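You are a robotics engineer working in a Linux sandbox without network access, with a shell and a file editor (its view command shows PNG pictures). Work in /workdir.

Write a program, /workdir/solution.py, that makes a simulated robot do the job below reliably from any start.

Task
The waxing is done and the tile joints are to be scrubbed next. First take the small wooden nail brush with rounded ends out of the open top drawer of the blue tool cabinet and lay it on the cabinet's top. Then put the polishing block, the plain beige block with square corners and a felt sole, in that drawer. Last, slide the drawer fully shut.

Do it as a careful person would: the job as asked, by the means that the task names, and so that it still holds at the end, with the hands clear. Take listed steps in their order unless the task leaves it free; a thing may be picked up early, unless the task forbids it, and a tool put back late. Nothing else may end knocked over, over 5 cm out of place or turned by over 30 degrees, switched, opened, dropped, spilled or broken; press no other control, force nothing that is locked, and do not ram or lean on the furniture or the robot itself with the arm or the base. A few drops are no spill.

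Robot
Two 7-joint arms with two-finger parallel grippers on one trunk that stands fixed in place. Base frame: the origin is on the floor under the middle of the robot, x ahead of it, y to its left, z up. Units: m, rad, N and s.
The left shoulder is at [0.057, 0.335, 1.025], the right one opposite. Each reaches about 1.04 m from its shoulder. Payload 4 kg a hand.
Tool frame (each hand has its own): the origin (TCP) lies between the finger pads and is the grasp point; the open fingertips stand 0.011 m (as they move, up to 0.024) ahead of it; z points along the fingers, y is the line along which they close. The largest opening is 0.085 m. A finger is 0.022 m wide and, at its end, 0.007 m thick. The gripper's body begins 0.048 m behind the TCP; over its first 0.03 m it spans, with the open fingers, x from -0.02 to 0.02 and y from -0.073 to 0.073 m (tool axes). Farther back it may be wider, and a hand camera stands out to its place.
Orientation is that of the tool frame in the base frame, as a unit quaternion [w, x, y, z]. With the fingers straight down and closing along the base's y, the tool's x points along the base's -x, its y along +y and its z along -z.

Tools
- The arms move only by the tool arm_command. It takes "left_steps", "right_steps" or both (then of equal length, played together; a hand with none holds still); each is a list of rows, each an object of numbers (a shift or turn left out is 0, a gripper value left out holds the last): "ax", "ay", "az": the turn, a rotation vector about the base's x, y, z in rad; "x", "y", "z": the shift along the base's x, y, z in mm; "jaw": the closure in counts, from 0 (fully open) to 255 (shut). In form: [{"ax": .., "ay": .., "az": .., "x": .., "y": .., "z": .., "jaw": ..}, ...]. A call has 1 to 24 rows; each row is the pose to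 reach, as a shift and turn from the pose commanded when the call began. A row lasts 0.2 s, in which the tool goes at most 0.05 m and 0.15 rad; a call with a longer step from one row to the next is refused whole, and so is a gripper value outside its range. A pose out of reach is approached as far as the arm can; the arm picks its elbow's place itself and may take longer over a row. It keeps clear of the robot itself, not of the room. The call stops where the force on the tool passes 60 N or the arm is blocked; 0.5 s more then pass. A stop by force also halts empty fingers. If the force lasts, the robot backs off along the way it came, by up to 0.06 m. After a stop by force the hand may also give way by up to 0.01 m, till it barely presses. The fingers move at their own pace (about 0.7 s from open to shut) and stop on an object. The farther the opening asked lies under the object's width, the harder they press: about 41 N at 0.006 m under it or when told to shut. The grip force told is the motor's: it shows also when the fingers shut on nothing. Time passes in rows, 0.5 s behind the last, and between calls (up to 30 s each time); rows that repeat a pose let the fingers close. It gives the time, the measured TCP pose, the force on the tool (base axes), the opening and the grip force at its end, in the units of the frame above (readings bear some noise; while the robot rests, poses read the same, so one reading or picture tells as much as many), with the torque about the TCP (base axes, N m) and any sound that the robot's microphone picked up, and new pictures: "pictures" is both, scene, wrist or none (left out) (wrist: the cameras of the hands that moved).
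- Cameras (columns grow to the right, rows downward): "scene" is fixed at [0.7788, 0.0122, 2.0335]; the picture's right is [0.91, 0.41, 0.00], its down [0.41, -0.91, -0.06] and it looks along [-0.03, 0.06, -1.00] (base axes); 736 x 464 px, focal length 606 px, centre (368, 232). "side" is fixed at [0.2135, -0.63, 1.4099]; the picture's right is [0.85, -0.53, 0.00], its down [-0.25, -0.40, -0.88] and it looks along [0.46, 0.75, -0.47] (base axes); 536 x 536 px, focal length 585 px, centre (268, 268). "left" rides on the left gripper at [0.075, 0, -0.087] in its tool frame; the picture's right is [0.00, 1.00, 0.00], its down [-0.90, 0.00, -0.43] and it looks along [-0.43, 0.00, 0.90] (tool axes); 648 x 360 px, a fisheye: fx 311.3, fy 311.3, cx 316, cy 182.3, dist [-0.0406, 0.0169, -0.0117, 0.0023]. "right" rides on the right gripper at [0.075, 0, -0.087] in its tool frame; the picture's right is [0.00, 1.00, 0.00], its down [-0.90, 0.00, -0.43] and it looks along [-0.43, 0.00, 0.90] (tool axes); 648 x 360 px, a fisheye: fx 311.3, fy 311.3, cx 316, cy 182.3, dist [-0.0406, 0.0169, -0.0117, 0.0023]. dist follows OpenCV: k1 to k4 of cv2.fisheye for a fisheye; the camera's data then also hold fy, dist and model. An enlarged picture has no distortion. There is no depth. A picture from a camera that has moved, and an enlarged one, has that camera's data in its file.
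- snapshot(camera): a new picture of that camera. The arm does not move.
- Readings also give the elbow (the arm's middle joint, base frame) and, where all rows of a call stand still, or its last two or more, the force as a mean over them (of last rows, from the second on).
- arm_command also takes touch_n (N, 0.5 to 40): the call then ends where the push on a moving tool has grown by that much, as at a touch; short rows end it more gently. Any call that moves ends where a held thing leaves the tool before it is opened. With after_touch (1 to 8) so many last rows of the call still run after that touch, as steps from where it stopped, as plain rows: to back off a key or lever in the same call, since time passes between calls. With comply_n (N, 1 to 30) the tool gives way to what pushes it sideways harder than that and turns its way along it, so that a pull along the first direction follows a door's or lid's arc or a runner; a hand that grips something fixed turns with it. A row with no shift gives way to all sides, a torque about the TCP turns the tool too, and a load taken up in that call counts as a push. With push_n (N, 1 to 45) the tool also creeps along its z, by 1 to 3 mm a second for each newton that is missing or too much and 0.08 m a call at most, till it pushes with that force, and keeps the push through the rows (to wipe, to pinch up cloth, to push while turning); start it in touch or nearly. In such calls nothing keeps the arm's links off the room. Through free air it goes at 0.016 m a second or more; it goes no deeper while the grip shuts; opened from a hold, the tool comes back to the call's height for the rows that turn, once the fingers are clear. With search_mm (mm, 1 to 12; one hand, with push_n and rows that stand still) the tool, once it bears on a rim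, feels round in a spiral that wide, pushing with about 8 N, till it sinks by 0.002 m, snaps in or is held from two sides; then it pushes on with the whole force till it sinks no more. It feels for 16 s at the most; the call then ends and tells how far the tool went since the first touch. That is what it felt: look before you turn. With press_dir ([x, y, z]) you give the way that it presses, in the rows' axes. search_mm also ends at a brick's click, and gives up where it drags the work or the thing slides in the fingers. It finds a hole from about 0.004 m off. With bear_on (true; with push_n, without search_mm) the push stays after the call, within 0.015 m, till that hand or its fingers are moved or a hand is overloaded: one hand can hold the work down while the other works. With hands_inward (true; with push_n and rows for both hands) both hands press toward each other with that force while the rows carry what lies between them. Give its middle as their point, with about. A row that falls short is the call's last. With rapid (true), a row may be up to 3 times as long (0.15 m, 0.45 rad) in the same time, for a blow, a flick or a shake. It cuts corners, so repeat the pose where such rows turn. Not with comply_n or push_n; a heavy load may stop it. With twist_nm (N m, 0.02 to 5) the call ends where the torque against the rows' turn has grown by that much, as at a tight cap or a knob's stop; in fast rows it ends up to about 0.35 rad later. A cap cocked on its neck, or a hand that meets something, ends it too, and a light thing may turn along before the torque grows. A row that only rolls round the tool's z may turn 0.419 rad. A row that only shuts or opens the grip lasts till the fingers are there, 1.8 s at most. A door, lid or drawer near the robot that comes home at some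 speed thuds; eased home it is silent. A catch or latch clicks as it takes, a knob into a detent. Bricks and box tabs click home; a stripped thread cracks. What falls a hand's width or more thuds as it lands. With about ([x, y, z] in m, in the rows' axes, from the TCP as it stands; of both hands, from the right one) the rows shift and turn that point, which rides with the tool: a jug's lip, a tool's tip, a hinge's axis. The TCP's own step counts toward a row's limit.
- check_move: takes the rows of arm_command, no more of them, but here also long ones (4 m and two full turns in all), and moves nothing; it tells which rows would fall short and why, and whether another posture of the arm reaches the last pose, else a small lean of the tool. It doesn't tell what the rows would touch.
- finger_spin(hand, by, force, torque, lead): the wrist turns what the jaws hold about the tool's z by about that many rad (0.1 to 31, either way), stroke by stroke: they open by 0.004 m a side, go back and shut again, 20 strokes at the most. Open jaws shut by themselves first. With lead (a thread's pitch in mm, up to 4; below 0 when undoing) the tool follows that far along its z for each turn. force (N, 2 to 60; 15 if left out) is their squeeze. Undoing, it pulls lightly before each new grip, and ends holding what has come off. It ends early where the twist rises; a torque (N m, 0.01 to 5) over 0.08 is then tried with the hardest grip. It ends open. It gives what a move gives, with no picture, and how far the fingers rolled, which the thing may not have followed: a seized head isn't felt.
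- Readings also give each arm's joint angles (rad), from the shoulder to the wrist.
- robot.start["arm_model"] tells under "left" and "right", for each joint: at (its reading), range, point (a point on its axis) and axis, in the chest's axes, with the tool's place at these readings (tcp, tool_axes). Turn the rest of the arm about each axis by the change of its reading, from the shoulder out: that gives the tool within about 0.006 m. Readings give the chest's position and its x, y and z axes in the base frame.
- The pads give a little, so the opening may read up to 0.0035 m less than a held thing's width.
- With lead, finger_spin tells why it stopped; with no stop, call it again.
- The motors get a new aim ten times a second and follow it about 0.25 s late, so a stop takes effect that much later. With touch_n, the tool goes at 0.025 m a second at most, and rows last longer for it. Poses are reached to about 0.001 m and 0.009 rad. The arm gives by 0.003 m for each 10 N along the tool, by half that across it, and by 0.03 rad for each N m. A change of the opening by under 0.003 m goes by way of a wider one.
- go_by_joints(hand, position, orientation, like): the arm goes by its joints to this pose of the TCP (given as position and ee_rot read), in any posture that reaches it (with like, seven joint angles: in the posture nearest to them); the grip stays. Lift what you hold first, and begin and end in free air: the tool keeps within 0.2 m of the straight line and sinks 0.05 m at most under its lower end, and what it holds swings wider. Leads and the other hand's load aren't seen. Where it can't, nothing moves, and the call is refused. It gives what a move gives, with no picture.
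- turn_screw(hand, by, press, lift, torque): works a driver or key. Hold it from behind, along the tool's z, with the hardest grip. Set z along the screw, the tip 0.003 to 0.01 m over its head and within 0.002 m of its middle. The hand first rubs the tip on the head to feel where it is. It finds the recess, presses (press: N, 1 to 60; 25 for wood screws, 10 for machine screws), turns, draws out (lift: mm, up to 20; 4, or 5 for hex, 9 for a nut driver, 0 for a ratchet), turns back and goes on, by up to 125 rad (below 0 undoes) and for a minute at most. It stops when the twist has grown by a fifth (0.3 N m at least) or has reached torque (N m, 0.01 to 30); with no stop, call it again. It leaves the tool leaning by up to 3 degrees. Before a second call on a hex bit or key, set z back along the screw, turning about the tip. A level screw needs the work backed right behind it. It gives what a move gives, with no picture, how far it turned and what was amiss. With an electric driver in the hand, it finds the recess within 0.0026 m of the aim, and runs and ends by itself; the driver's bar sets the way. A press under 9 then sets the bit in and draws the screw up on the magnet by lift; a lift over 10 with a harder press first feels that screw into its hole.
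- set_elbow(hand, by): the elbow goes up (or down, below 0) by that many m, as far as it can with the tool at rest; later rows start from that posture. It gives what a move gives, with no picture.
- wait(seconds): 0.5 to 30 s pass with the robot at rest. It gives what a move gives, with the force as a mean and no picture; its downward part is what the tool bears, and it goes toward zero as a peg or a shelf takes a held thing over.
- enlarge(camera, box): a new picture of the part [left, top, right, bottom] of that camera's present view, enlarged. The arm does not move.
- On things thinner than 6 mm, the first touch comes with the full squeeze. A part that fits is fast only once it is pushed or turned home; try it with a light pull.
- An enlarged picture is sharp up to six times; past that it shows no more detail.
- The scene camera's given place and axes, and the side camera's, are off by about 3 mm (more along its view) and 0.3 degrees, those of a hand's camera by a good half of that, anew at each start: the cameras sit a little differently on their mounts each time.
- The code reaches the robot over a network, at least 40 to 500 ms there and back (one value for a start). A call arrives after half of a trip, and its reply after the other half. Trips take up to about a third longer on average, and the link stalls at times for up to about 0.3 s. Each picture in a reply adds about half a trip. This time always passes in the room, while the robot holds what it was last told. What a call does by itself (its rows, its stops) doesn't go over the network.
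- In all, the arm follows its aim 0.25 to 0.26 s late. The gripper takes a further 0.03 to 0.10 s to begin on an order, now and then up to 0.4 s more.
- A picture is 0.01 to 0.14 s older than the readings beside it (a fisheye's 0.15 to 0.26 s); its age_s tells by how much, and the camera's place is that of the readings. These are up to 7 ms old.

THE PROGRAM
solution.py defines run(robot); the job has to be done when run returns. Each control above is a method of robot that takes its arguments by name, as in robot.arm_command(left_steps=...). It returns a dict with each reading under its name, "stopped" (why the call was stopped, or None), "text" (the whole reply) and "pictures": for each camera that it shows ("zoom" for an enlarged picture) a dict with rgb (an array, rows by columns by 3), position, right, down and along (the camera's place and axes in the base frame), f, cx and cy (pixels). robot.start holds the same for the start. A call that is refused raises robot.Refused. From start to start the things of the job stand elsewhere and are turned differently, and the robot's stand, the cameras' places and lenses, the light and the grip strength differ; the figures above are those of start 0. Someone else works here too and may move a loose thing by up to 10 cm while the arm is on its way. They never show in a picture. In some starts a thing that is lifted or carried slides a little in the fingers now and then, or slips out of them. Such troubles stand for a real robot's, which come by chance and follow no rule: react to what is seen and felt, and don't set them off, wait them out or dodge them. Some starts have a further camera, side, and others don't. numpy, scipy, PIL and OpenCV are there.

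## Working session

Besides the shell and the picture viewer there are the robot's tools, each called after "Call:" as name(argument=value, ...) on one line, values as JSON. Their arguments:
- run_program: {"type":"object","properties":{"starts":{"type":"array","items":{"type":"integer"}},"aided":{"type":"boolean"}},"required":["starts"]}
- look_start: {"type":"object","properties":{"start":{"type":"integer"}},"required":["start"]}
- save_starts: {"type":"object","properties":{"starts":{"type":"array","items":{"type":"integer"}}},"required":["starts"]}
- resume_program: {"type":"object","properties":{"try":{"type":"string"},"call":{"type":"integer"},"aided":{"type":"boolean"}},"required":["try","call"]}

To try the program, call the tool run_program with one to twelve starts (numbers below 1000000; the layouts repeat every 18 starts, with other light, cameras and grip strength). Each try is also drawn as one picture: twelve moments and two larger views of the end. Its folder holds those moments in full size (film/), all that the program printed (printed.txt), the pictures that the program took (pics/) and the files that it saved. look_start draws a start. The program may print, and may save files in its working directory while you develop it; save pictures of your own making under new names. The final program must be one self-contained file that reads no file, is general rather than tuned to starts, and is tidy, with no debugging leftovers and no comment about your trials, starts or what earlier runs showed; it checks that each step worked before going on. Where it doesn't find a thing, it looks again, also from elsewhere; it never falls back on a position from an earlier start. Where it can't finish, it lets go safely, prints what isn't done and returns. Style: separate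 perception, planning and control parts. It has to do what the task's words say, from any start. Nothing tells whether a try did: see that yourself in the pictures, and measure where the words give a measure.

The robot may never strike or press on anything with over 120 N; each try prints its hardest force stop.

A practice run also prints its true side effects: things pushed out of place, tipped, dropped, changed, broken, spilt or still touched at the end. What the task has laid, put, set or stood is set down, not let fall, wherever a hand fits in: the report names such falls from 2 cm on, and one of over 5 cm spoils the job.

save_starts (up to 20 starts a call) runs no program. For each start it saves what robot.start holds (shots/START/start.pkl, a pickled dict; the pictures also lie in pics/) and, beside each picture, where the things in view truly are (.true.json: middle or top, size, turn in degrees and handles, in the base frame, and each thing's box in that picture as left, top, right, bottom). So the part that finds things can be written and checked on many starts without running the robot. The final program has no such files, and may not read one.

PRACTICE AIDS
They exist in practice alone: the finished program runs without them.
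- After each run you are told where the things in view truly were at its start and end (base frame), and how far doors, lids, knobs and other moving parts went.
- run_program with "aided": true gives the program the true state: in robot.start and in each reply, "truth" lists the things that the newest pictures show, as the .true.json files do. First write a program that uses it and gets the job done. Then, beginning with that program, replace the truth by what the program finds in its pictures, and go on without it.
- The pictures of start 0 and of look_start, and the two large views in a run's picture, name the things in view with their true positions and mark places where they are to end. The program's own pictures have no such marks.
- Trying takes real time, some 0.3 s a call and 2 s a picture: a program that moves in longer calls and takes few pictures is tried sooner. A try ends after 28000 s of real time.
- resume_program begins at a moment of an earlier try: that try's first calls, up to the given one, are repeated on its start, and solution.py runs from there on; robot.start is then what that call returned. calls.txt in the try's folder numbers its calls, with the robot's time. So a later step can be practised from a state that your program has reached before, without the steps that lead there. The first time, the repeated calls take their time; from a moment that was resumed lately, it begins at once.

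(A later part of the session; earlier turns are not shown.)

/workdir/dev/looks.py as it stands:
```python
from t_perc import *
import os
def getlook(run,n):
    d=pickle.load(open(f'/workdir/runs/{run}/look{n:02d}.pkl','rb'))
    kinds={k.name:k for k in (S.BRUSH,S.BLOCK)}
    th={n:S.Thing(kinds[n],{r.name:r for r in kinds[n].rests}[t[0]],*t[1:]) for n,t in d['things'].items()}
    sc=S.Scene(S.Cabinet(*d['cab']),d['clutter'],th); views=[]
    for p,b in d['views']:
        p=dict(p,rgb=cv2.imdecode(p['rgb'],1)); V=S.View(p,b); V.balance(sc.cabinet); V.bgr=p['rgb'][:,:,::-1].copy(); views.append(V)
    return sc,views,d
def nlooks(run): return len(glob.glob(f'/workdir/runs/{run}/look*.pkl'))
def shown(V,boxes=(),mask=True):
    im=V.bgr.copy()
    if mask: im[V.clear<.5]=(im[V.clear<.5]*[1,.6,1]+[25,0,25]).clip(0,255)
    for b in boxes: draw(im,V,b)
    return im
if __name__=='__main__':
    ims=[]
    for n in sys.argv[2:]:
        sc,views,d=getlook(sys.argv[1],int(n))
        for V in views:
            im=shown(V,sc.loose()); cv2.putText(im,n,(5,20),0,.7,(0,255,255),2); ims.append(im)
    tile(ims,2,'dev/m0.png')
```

```bash
cd /workdir
for s in 1 2; do echo "== $s"; cut -c1-330 runs/009_start$s/log.txt; done
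```

```text
== 1
[3] look1 1.8s ['nail /upright uv[-0.334  0.131  0.852] yaw142.4 q1.00 ERR(-4.1,0.0,0.4) z0.869 tilt0', 'polis/upright uv[-0.013 -0.11   0.96 ] yaw64.2 q1.00 ERR(-1.9,-3.5,0.2) z0.976 tilt0'] {'tin': [-0.105, 0.054, 0], 'hand brush': [-0.003, -0.253, 0], 'card': [-0.126, 0.237, 91], 'ink pad': [-0.003, 0.162, 98], 'bottle': [0.1
    travel True 1 off [ 0.136 -0.002  0.122  0.001  0.01   0.002 -0.01 ] None
[33] look2 1.5s ['nail /upright uv[-0.333  0.13   0.852] yaw143.2 q1.00 ERR(-2.5,-1.1,1.2) z0.869 tilt0', 'polis/upright uv[-0.014 -0.11   0.96 ] yaw65.3 q1.00 ERR(-0.6,-0.8,1.3) z0.976 tilt0'] {'tin': [-0.105, 0.054, 0], 'hand brush': [-0.005, -0.252, 0], 'card': [-0.126, 0.234, 91], 'ink pad': [-0.003, 0.165, 88], 'bottle': [0
[33] survey Cabinet(x=np.float64(0.9156898843259658), y=np.float64(0.14875039773190574), yaw=np.float64(0.0031741355484659482), out=np.float64(0.24874629105842744)) {'scene': (np.float64(-1.3), np.float64(-1.9), np.float64(5.5)), 'side': (np.float64(0.0), np.float64(6.9), np.float64(1.1))}
[36] look3 0.8s ['nail /upright uv[-0.333  0.13   0.852] yaw143.0 q1.00 ERR(-2.5,-1.1,1.0) z0.869 tilt0', 'polis/upright uv[-0.014 -0.11   0.96 ] yaw65.2 q1.00 ERR(-0.6,-0.9,1.2) z0.976 tilt0'] {}
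[36] PLAN 1.8s left c0.8 yaw-37 sk0 t30 r0 ah4 z29 o71 -> [ 0.755  0.077  0.989 -1.145]
    jaws left 0.071 -> 0.0705 F[-0.6, -0.6, -0.8] grip 0.1
[52] look4 0.8s ['nail /upright uv[-0.333  0.131  0.852] yaw142.0 q0.99 ERR(-3.1,-0.5,-0.0) z0.869 tilt0', 'polis/upright uv[-0.014 -0.11   0.96 ] yaw64.4 q1.00 ERR(-1.1,-1.3,0.4) z0.976 tilt0'] {}
[57] look5 0.8s ['nail /upright uv[-0.333  0.131  0.852] yaw141.9 q1.00 ERR(-2.8,-0.2,-0.1) z0.869 tilt0', 'polis/upright uv[-0.014 -0.11   0.96 ] yaw64.6 q1.00 ERR(-1.2,-1.3,0.6) z0.976 tilt0'] {}
[58] approach -> left c0.8 yaw-38 sk0 t30 r0 ah4 z29 o71 -> [ 0.755  0.077  0.989 -1.145]
    feel False miss [ 0.995  0.786 -0.236] F[0.1, -0.1, -0.3]  open 0.0705 
    jaws left 0.000 -> 0.036 F[0.0, 0.0, -0.7] grip 32.8
[63] grasp -> True
[66] look6 0.9s ['polis/upright uv[-0.014 -0.11   0.96 ] yaw64.4 q1.00 ERR(-1.2,-1.2,0.4) z0.976 tilt0'] {}
    PLAY FAILED miss [-111.531  196.619  -27.408] stopped in row 1 (left hand): the held thing left the tool; the commanded pose is now the measured one open 0.0 q[-0.175  0.288 -0.045  1.803 -0.538  0.738  1.124] {}
    jaws left 0.085 -> 0.0849 F[0.4, -0.5, 0.1] grip 0.0
[72] carry -> False
[74] look7 1.3s ['polis/upright uv[-0.014 -0.11   0.96 ] yaw64.5 q1.00 ERR(-1.2,-1.3,0.5) z0.976 tilt0'] {}
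    travel True 1 off [ 0.126 -0.009  0.115  0.008  0.007 -0.007 -0.006] None
[80] look8 1.3s ['nail /upright uv[-0.005 -0.106  0.96 ] yaw64.0 q0.67 ERR(360.4,-175.7,-16.0) z0.869 tilt77', 'polis/upright uv[-0.013 -0.111  0.96 ] yaw63.6 q0.95 ERR(0.3,-2.1,-0.4) z0.976 tilt0'] {}
[80] PLAN 0.7s NONE
Not finished, as there is no safe way to take the nail brush: the nail brush is not on the cabinet's top; the polishing block is not in the drawer; the drawer is not shut.
== 2
[4] look1 1.7s ['nail /upright uv[-0.408 -0.131  0.852] yaw152.6 q1.00 ERR(-4.9,1.6,1.6) z0.869 tilt0', 'polis/upright uv[-0.073 -0.163  0.96 ] yaw128.4 q1.00 ERR(-2.8,0.9,-0.6) z0.976 tilt0'] {'tin': [-0.042, 0.018, 0], 'hand brush': [-0.005, -0.253, 0], 'card': [-0.063, 0.201, 91], 'ink pad': [0.063, 0.123, 88], 'bottle': [0.1
    travel True 1 off [ 0.188 -0.004  0.169  0.004  0.016  0.    -0.016] None
    travel True 1 off [ 0.139 -0.008  0.122  0.009  0.014 -0.007 -0.01 ] None
[36] look2 1.5s ['nail /upright uv[-0.407 -0.131  0.852] yaw152.6 q0.99 ERR(-3.5,-2.4,1.6) z0.869 tilt0', 'polis/upright uv[-0.074 -0.162  0.96 ] yaw128.7 q0.99 ERR(-2.7,-1.2,-0.3) z0.976 tilt0'] {'tin': [-0.042, 0.021, 0], 'hand brush': [-0.009, -0.25, -1], 'card': [-0.063, 0.201, 91], 'ink pad': [0.06, 0.132, 88], 'bottle': [0
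[36] survey Cabinet(x=np.float64(0.9646509766106923), y=np.float64(0.09946322949363469), yaw=np.float64(0.001201847663114973), out=np.float64(0.2477510481189317)) {'scene': (np.float64(-0.2), np.float64(3.2), np.float64(1.2)), 'side': (np.float64(4.1), np.float64(-1.9), np.float64(-1.3))}
[39] look3 0.7s ['nail /upright uv[-0.407 -0.131  0.852] yaw152.7 q0.99 ERR(-3.5,-2.5,1.7) z0.869 tilt0', 'polis/upright uv[-0.074 -0.161  0.96 ] yaw128.7 q0.99 ERR(-2.7,-1.1,-0.3) z0.976 tilt0'] {}
[39] PLAN 3.6s right c3.0 yaw133 sk-20 t45 r-9 ah19 z31 o71 -> [0.794 0.129 0.991 0.921]
    jaws right 0.071 -> 0.07 F[-0.7, 0.7, 0.1] grip 0.1
[58] look4 0.8s ['nail /upright uv[-0.403 -0.131  0.852] yaw150.2 q0.96 ERR(0.8,-1.7,-0.8) z0.869 tilt0', 'polis/upright uv[-0.073 -0.163  0.96 ] yaw128.5 q1.00 ERR(-2.5,-2.3,-0.5) z0.976 tilt0'] {}
[64] look5 0.7s ['nail /upright uv[-0.404 -0.13   0.852] yaw150.8 q0.96 ERR(0.3,-1.5,-0.2) z0.869 tilt0', 'polis/upright uv[-0.073 -0.163  0.96 ] yaw128.4 q1.00 ERR(-2.4,-2.2,-0.6) z0.976 tilt0'] {}
[66] approach -> right c3.0 yaw131 sk-20 t45 r-9 ah19 z31 o71 -> [0.794 0.129 0.991 0.921]
    feel False miss [ 0.353  0.186 -0.561] F[0.3, 0.7, -0.5]  open 0.07 
    jaws right 0.000 -> 0.0372 F[0.0, -0.2, 3.3] grip 35.8
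[71] grasp -> True
[74] look6 0.9s ['polis/upright uv[-0.073 -0.163  0.96 ] yaw128.3 q1.00 ERR(-2.5,-2.2,-0.7) z0.976 tilt0'] {}
    PLAY FAILED miss [-75.383 -44.899   4.975] stopped in row 15 (right hand): the held thing left the tool; the commanded pose is now the measured one open 0.0001 q[ 0.077  0.89  -0.564  0.918 -0.279  0.998  1.225] {}
    jaws right 0.085 -> 0.0854 F[-0.3, 0.1, -0.2] grip 0.0
[85] carry -> False
[87] look7 1.2s ['polis/upright uv[-0.073 -0.163  0.96 ] yaw128.3 q1.00 ERR(-2.5,-2.1,-0.7) z0.976 tilt0'] {}
[94] look8 1.2s ['polis/upright uv[-0.074 -0.163  0.96 ] yaw129.2 q0.99 ERR(-3.0,-2.8,0.2) z0.976 tilt0'] {}
[104] look9 1.1s ['polis/upright uv[-0.074 -0.16   0.96 ] yaw129.7 q1.00 ERR(-3.6,0.8,0.7) z0.976 tilt0'] {}
[109] look10 1.2s ['nail /upright uv[-0.091 -0.164  0.96 ] yaw134.9 q0.66 ERR(60.7,-152.9,33.9) z0.87 tilt90', 'polis/upright uv[-0.074 -0.161  0.96 ] yaw129.2 q0.75 ERR(-2.8,-0.3,0.2) z0.976 tilt0'] {'stamp': [0.126, 0.294, 38]}
[109] PLAN 0.5s NONE
Not finished, as there is no safe way to take the nail brush: the nail brush is not on the cabinet's top; the polishing block is not in the drawer; the drawer is not shut.
```

```bash
cd /workdir; for s in 3 8; do echo "== $s"; sed "s/'polis.upright/'B/g; s/'nail .upright/'N/g; s/ z0.[0-9]* tilt0//g" runs/009_start$s/log.txt | cut -c1-300 ; done
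```

```text
== 3
[3] look1 1.3s ['N uv[-0.286 -0.019  0.852] yaw84.2 q1.00 ERR(-2.8,1.3,2.2)', 'B uv[-0.157 -0.171  0.96 ] yaw4.3 q1.00 ERR(-1.9,0.3,0.3)'] {'tin': [-0.057, 0.021, 0], 'hand brush': [-0.01, -0.248, 1], 'card': [-0.078, 0.201, 91], 'ink pad': [0.048, 0.132, 88], 'stamp': [0.063, 0.249, 84]}
    travel True 1 off [ 0.113 -0.001  0.101 -0.001  0.01   0.005 -0.01 ] None
    travel True 1 off [ 0.114 -0.001  0.099 -0.001  0.01   0.004 -0.009] None
[32] look2 1.5s ['N uv[-0.284 -0.02   0.852] yaw82.7 q1.00 ERR(-0.8,0.2,0.7)', 'B uv[-0.156 -0.171  0.96 ] yaw4.3 q1.00 ERR(-0.6,0.1,0.3)'] {'tin': [-0.054, 0.021, 0], 'hand brush': [-0.008, -0.254, -1], 'card': [-0.075, 0.201, 91], 'ink pad': [0.045, 0.129, 88], 'stamp': [0.06, 0.246, 92]}
[32] survey Cabinet(x=np.float64(0.9661031693827404), y=np.float64(0.1511507254659845), yaw=np.float64(0.0016483160548168), out=np.float64(0.2463170562836639)) {'scene': (np.float64(0.3), np.float64(0.1), np.float64(6.2)), 'side': (np.float64(-0.3), np.float64(-0.9), np.float64(-1.2))}
[35] look3 0.8s ['N uv[-0.284 -0.02   0.852] yaw82.7 q1.00 ERR(-0.8,0.2,0.7)', 'B uv[-0.156 -0.171  0.96 ] yaw4.3 q1.00 ERR(-0.6,0.2,0.3)'] {}
[35] PLAN 2.5s left c2.2 yaw63 sk-20 t53 r-9 ah20 z29 o71 -> [ 0.816  0.103  0.99  -0.656]
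    jaws left 0.071 -> 0.0705 F[0.5, -0.5, 0.3] grip 0.0
[54] look4 0.9s ['N uv[-0.284 -0.019  0.852] yaw82.7 q0.90 ERR(-0.4,0.8,0.7)', 'B uv[-0.156 -0.171  0.96 ] yaw4.2 q0.93 ERR(-1.0,0.3,0.2)'] {'bottle': [0.271, 0.111, -102]}
[60] look5 1.3s ['N uv[-0.283 -0.019  0.852] yaw83.1 q0.77 ERR(0.2,0.9,1.1)', 'B uv[-0.157 -0.171  0.96 ] yaw4.9 q1.00 ERR(-1.5,0.3,0.9)'] {}
[62] approach -> left c2.2 yaw63 sk-20 t53 r-9 ah20 z29 o71 -> [ 0.816  0.103  0.99  -0.656]
    feel False miss [ 1.294  0.799 -0.372] F[0.4, 0.9, 0.0]  open 0.0705 
    jaws left 0.000 -> 0.037 F[-1.0, 0.0, 2.7] grip 43.0
[67] grasp -> True
[70] look6 0.9s ['B uv[-0.157 -0.171  0.96 ] yaw4.9 q1.00 ERR(-1.4,0.4,0.9)'] {}
    feel True miss [-0.635 -0.114 12.774] F[-0.5, 0.4, 0.7] stopped in row 12 (left hand): touch open 0.0365 
    jaws left 0.071 -> 0.0712 F[0.1, 0.2, 0.1] grip 0.1
[89] set_down -> True
[89] carry -> True
[90] look7 0.7s ['N uv[-0.137 -0.058  0.96 ] yaw-37.8 q0.93 ERR(-0.1,1.2,0.2)', 'B uv[-0.155 -0.17   0.96 ] yaw4.0 q1.00 ERR(0.3,0.4,0.0)'] {}
[90] lies_at -> True
[93] look8 0.7s ['N uv[-0.137 -0.058  0.96 ] yaw-37.9 q0.91 ERR(-0.1,1.3,0.1)', 'B uv[-0.155 -0.17   0.96 ] yaw4.1 q1.00 ERR(0.3,0.5,0.1)'] {}
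[93] PLAN 1.1s right c0.4 yaw-6 sk-10 t38 r0 ah5 z27 o85 -> [ 0.667 -0.032  0.879  0.465]
[107] look9 0.7s ['N uv[-0.137 -0.058  0.96 ] yaw-37.3 q0.81 ERR(-0.2,1.4,0.7)', 'B uv[-0.155 -0.17   0.96 ] yaw4.2 q1.00 ERR(0.3,0.7,0.2)'] {}
[112] look10 1.1s ['N uv[-0.137 -0.058  0.96 ] yaw-37.3 q0.76 ERR(-0.3,1.3,0.7)', 'B uv[-0.156 -0.17   0.96 ] yaw3.9 q0.88 ERR(-0.3,0.8,-0.1)'] {}
[115] approach -> right c0.4 yaw-6 sk-10 t38 r0 ah5 z27 o85 -> [ 0.667 -0.032  0.879  0.465]
    feel False miss [ 0.257 -0.779  0.452] F[-0.3, 1.0, -0.3]  open 0.0851 
    jaws right 0.000 -> 0.0502 F[0.1, -0.1, 2.2] grip 43.8
[120] grasp -> True
[122] look11 1.0s ['N uv[-0.138 -0.058  0.96 ] yaw-37.4 q0.77 ERR(-0.4,1.3,0.6)'] {}
    PLAY FAILED miss [103.37    9.42    1.752] stopped in row 3 (right hand): the held thing left the tool; the commanded pose is now the measured one open 0.0 q[ 0.531  0.778 -0.017  0.925  0.447  0.906 -0.747] {}
    jaws right 0.085 -> 0.0851 F[0.4, 0.2, -0.4] grip 0.1
[130] carry -> False
[131] look12 1.0s ['N uv[-0.137 -0.058  0.96 ] yaw-37.4 q0.81 ERR(-0.3,1.4,0.6)', 'B uv[-0.159 -0.168  0.96 ] yaw178.1 q1.00 ERR(0.7,1.1,0.1)'] {}
[131] PLAN 1.2s right c0.4 yaw-2 sk0 t38 r0 ah5 z27 o75 -> [ 0.667 -0.032  0.879  0.465]
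    jaws right 0.075 -> 0.0751 F[-0.1, -0.1, -0.4] grip 0.0
[137] look13 0.7s ['N uv[-0.137 -0.057  0.96 ] yaw-37.3 q0.81 ERR(-0.3,1.5,0.7)', 'B uv[-0.158 -0.168  0.96 ] yaw178.3 q1.00 ERR(0.9,1.1,0.3)'] {}
[142] look14 1.0s ['N uv[-0.138 -0.058  0.96 ] yaw-37.4 q0.77 ERR(-0.3,1.3,0.6)', 'B uv[-0.16  -0.168  0.96 ] yaw177.9 q0.87 ERR(-0.3,1.1,-0.1)'] {}
[144] approach -> right c0.4 yaw-2 sk0 t38 r0 ah5 z27 o75 -> [ 0.667 -0.032  0.879  0.465]
    feel False miss [-0.034 -0.823  0.552] F[0.1, 0.7, -0.1]  open 0.0751 
    jaws right 0.000 -> 0.0501 F[0.6, -0.3, 1.6] grip 43.9
[148] grasp -> True
[151] look15 1.1s ['N uv[-0.137 -0.058  0.96 ] yaw142.6 q0.77 ERR(-0.3,1.3,0.6)'] {}
    feel True miss [ 0.07  -0.88  13.152] F[1.3, 0.0, 0.5] stopped in row 13 (right hand): touch open 0.0501 
    jaws right 0.075 -> 0.0753 F[0.1, -0.3, 0.6] grip 0.1
[168] set_down -> True
[168] carry -> True
[169] look16 0.9s ['N uv[-0.138 -0.058  0.96 ] yaw142.6 q0.93 ERR(-0.7,1.2,0.6)', 'B uv[-0.296 -0.18   0.852] yaw26.9 q0.91 ERR(-0.3,0.4,-0.1)'] {}
[169] lies_at -> True
    travel False 1 off [-0.605  0.022 -0.612 -0.019  0.016  0.008 -0.016] None
    travel False 1 off [-0.61   0.019 -0.609 -0.017  0.007  0.003  0.001] None
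    travel False 1 off [-0.61   0.019 -0.609 -0.017  0.007  0.003  0.001] None
[188] TRAVEL FAILED left [ 0.703 -0.005  0.01   2.033  0.384  0.807 -0.919] [ 0.093  0.014 -0.599  2.016  0.391  0.81  -0.918]
    travel True 1 off [ 0.138 -0.007  0.12   0.007  0.012 -0.005 -0.015] None
    travel False 1 off [-0.535  0.021 -0.542 -0.019  0.017  0.01  -0.015] None
    travel False 1 off [-0.535  0.021 -0.542 -0.019  0.016  0.01  -0.016] None
    travel False 1 off [-0.535  0.021 -0.542 -0.019  0.016  0.01  -0.016] None
[206] TRAVEL FAILED left [ 0.703 -0.005  0.01   2.033  0.384  0.807 -0.919] [ 0.168  0.016 -0.532  2.014  0.4    0.817 -0.935]
Not finished, as the drawer's pull is out of reach: the drawer is not shut.
== 8
[2] look1 1.3s ['N uv[-0.34  -0.174  0.852] yaw169.1 q1.00 ERR(-0.7,-1.3,1.1)', 'B uv[-0.111 -0.145  0.96 ] yaw67.0 q1.00 ERR(0.6,-2.7,-0.0)'] {'tin': [-0.06, 0.021, 0], 'hand brush': [-0.008, -0.252, -1], 'card': [-0.078, 0.201, 91], 'ink pad': [0.042, 0.138, 88], 'bottle': [0.174, -0.023, -118], '
    travel True 1 off [ 0.192 -0.004  0.171  0.001  0.016  0.002 -0.017] None
[32] look2 1.4s ['N uv[-0.338 -0.173  0.852] yaw169.5 q0.98 ERR(-3.7,-0.8,1.5)', 'B uv[-0.109 -0.142  0.96 ] yaw67.2 q0.94 ERR(-2.5,1.1,0.2)'] {'tin': [-0.057, 0.021, 0], 'hand brush': [-0.008, -0.251, -1], 'card': [-0.078, 0.201, 91], 'ink pad': [0.045, 0.135, 98], 'bottle': [0.16, -0.023, 92], 'st
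[32] survey Cabinet(x=np.float64(0.9143855404158812), y=np.float64(0.10086104099186438), yaw=np.float64(0.0017423998655792445), out=np.float64(0.24642583494589346)) {'scene': (np.float64(5.3), np.float64(-0.2), np.float64(6.5)), 'side': (np.float64(3.2), np.float64(-2.0), np.float64(3.9))}
[35] look3 0.7s ['N uv[-0.338 -0.173  0.852] yaw169.2 q0.98 ERR(-3.4,-0.8,1.2)', 'B uv[-0.109 -0.142  0.96 ] yaw67.2 q0.94 ERR(-2.4,1.0,0.2)'] {}
[35] PLAN 1.9s left c1.1 yaw-11 sk-0 t22 r0 ah3 z29 o71 -> [ 0.753  0.208  0.989 -0.967]
    jaws left 0.071 -> 0.0705 F[-0.3, -0.5, 0.4] grip 0.0
[55] look4 0.9s ['N uv[-0.338 -0.173  0.852] yaw168.9 q0.95 ERR(-3.3,-0.6,0.9)', 'B uv[-0.111 -0.145  0.96 ] yaw67.2 q0.97 ERR(-3.9,-2.1,0.2)'] {}
[60] look5 0.8s ['N uv[-0.34  -0.173  0.852] yaw167.0 q0.86 ERR(-5.7,-0.3,-1.0)', 'B uv[-0.111 -0.145  0.96 ] yaw67.1 q0.99 ERR(-3.9,-2.0,0.1)'] {}
[61] approach -> left c1.1 yaw-12 sk-0 t22 r0 ah3 z29 o71 -> [ 0.753  0.208  0.989 -0.967]
    feel False miss [-1.175 -0.248  0.096] F[0.2, -0.3, 0.9]  open 0.0705 
    jaws left 0.000 -> 0.036 F[0.0, -0.1, 0.3] grip 26.0
[65] grasp -> True
[67] look6 0.9s ['B uv[-0.111 -0.145  0.96 ] yaw67.2 q0.97 ERR(-3.9,-2.1,0.2)'] {}
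    feel True miss [-0.165 -0.704 12.096] F[0.1, 0.1, 1.1] stopped in row 13 (left hand): touch open 0.036 
    jaws left 0.071 -> 0.0708 F[0.8, 0.5, -0.1] grip 0.1
[82] set_down -> True
[82] carry -> True
[84] look7 0.7s ['N uv[-0.158  0.1    0.96 ] yaw-55.9 q0.97 ERR(-2.1,0.8,0.1)', 'B uv[-0.111 -0.145  0.96 ] yaw67.0 q0.97 ERR(-4.0,-2.2,0.0)'] {}
[84] lies_at -> True
[86] look8 0.7s ['N uv[-0.158  0.1    0.96 ] yaw-55.9 q0.93 ERR(-2.1,0.8,0.1)', 'B uv[-0.111 -0.145  0.96 ] yaw67.1 q0.96 ERR(-4.0,-2.2,0.1)'] {}
[86] PLAN 0.9s right c1.3 yaw47 sk-20 t30 r-9 ah4 z32 o85 -> [ 0.604 -0.007  0.884  0.545]
    travel True 1 off [ 0.136 -0.005  0.119  0.003  0.012 -0.002 -0.009] None
[100] look9 0.7s ['N uv[-0.16  0.1   0.96] yaw-55.6 q1.00 ERR(-3.3,0.2,0.4)', 'B uv[-0.109 -0.142  0.96 ] yaw67.4 q0.99 ERR(-2.8,0.5,0.4)'] {'ink pad': [0.042, 0.123, 88]}
[105] look10 1.0s ['N uv[-0.159  0.1    0.96 ] yaw-55.6 q0.98 ERR(-3.1,0.2,0.4)', 'B uv[-0.071 -0.2    0.96 ] yaw67.5 q0.96 ERR(-3.1,-0.0,0.5)'] {'ink pad': [0.045, 0.135, 98]}
[105] approach -> None
[107] look11 0.7s ['N uv[-0.159  0.1    0.96 ] yaw-55.5 q0.98 ERR(-3.2,0.2,0.5)', 'B uv[-0.071 -0.2    0.96 ] yaw67.3 q0.98 ERR(-3.0,-0.0,0.3)'] {}
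[107] PLAN 0.4s NONE
Not finished, as there is no safe way to take the polishing block: the polishing block is not in the drawer; the drawer is not shut.
```

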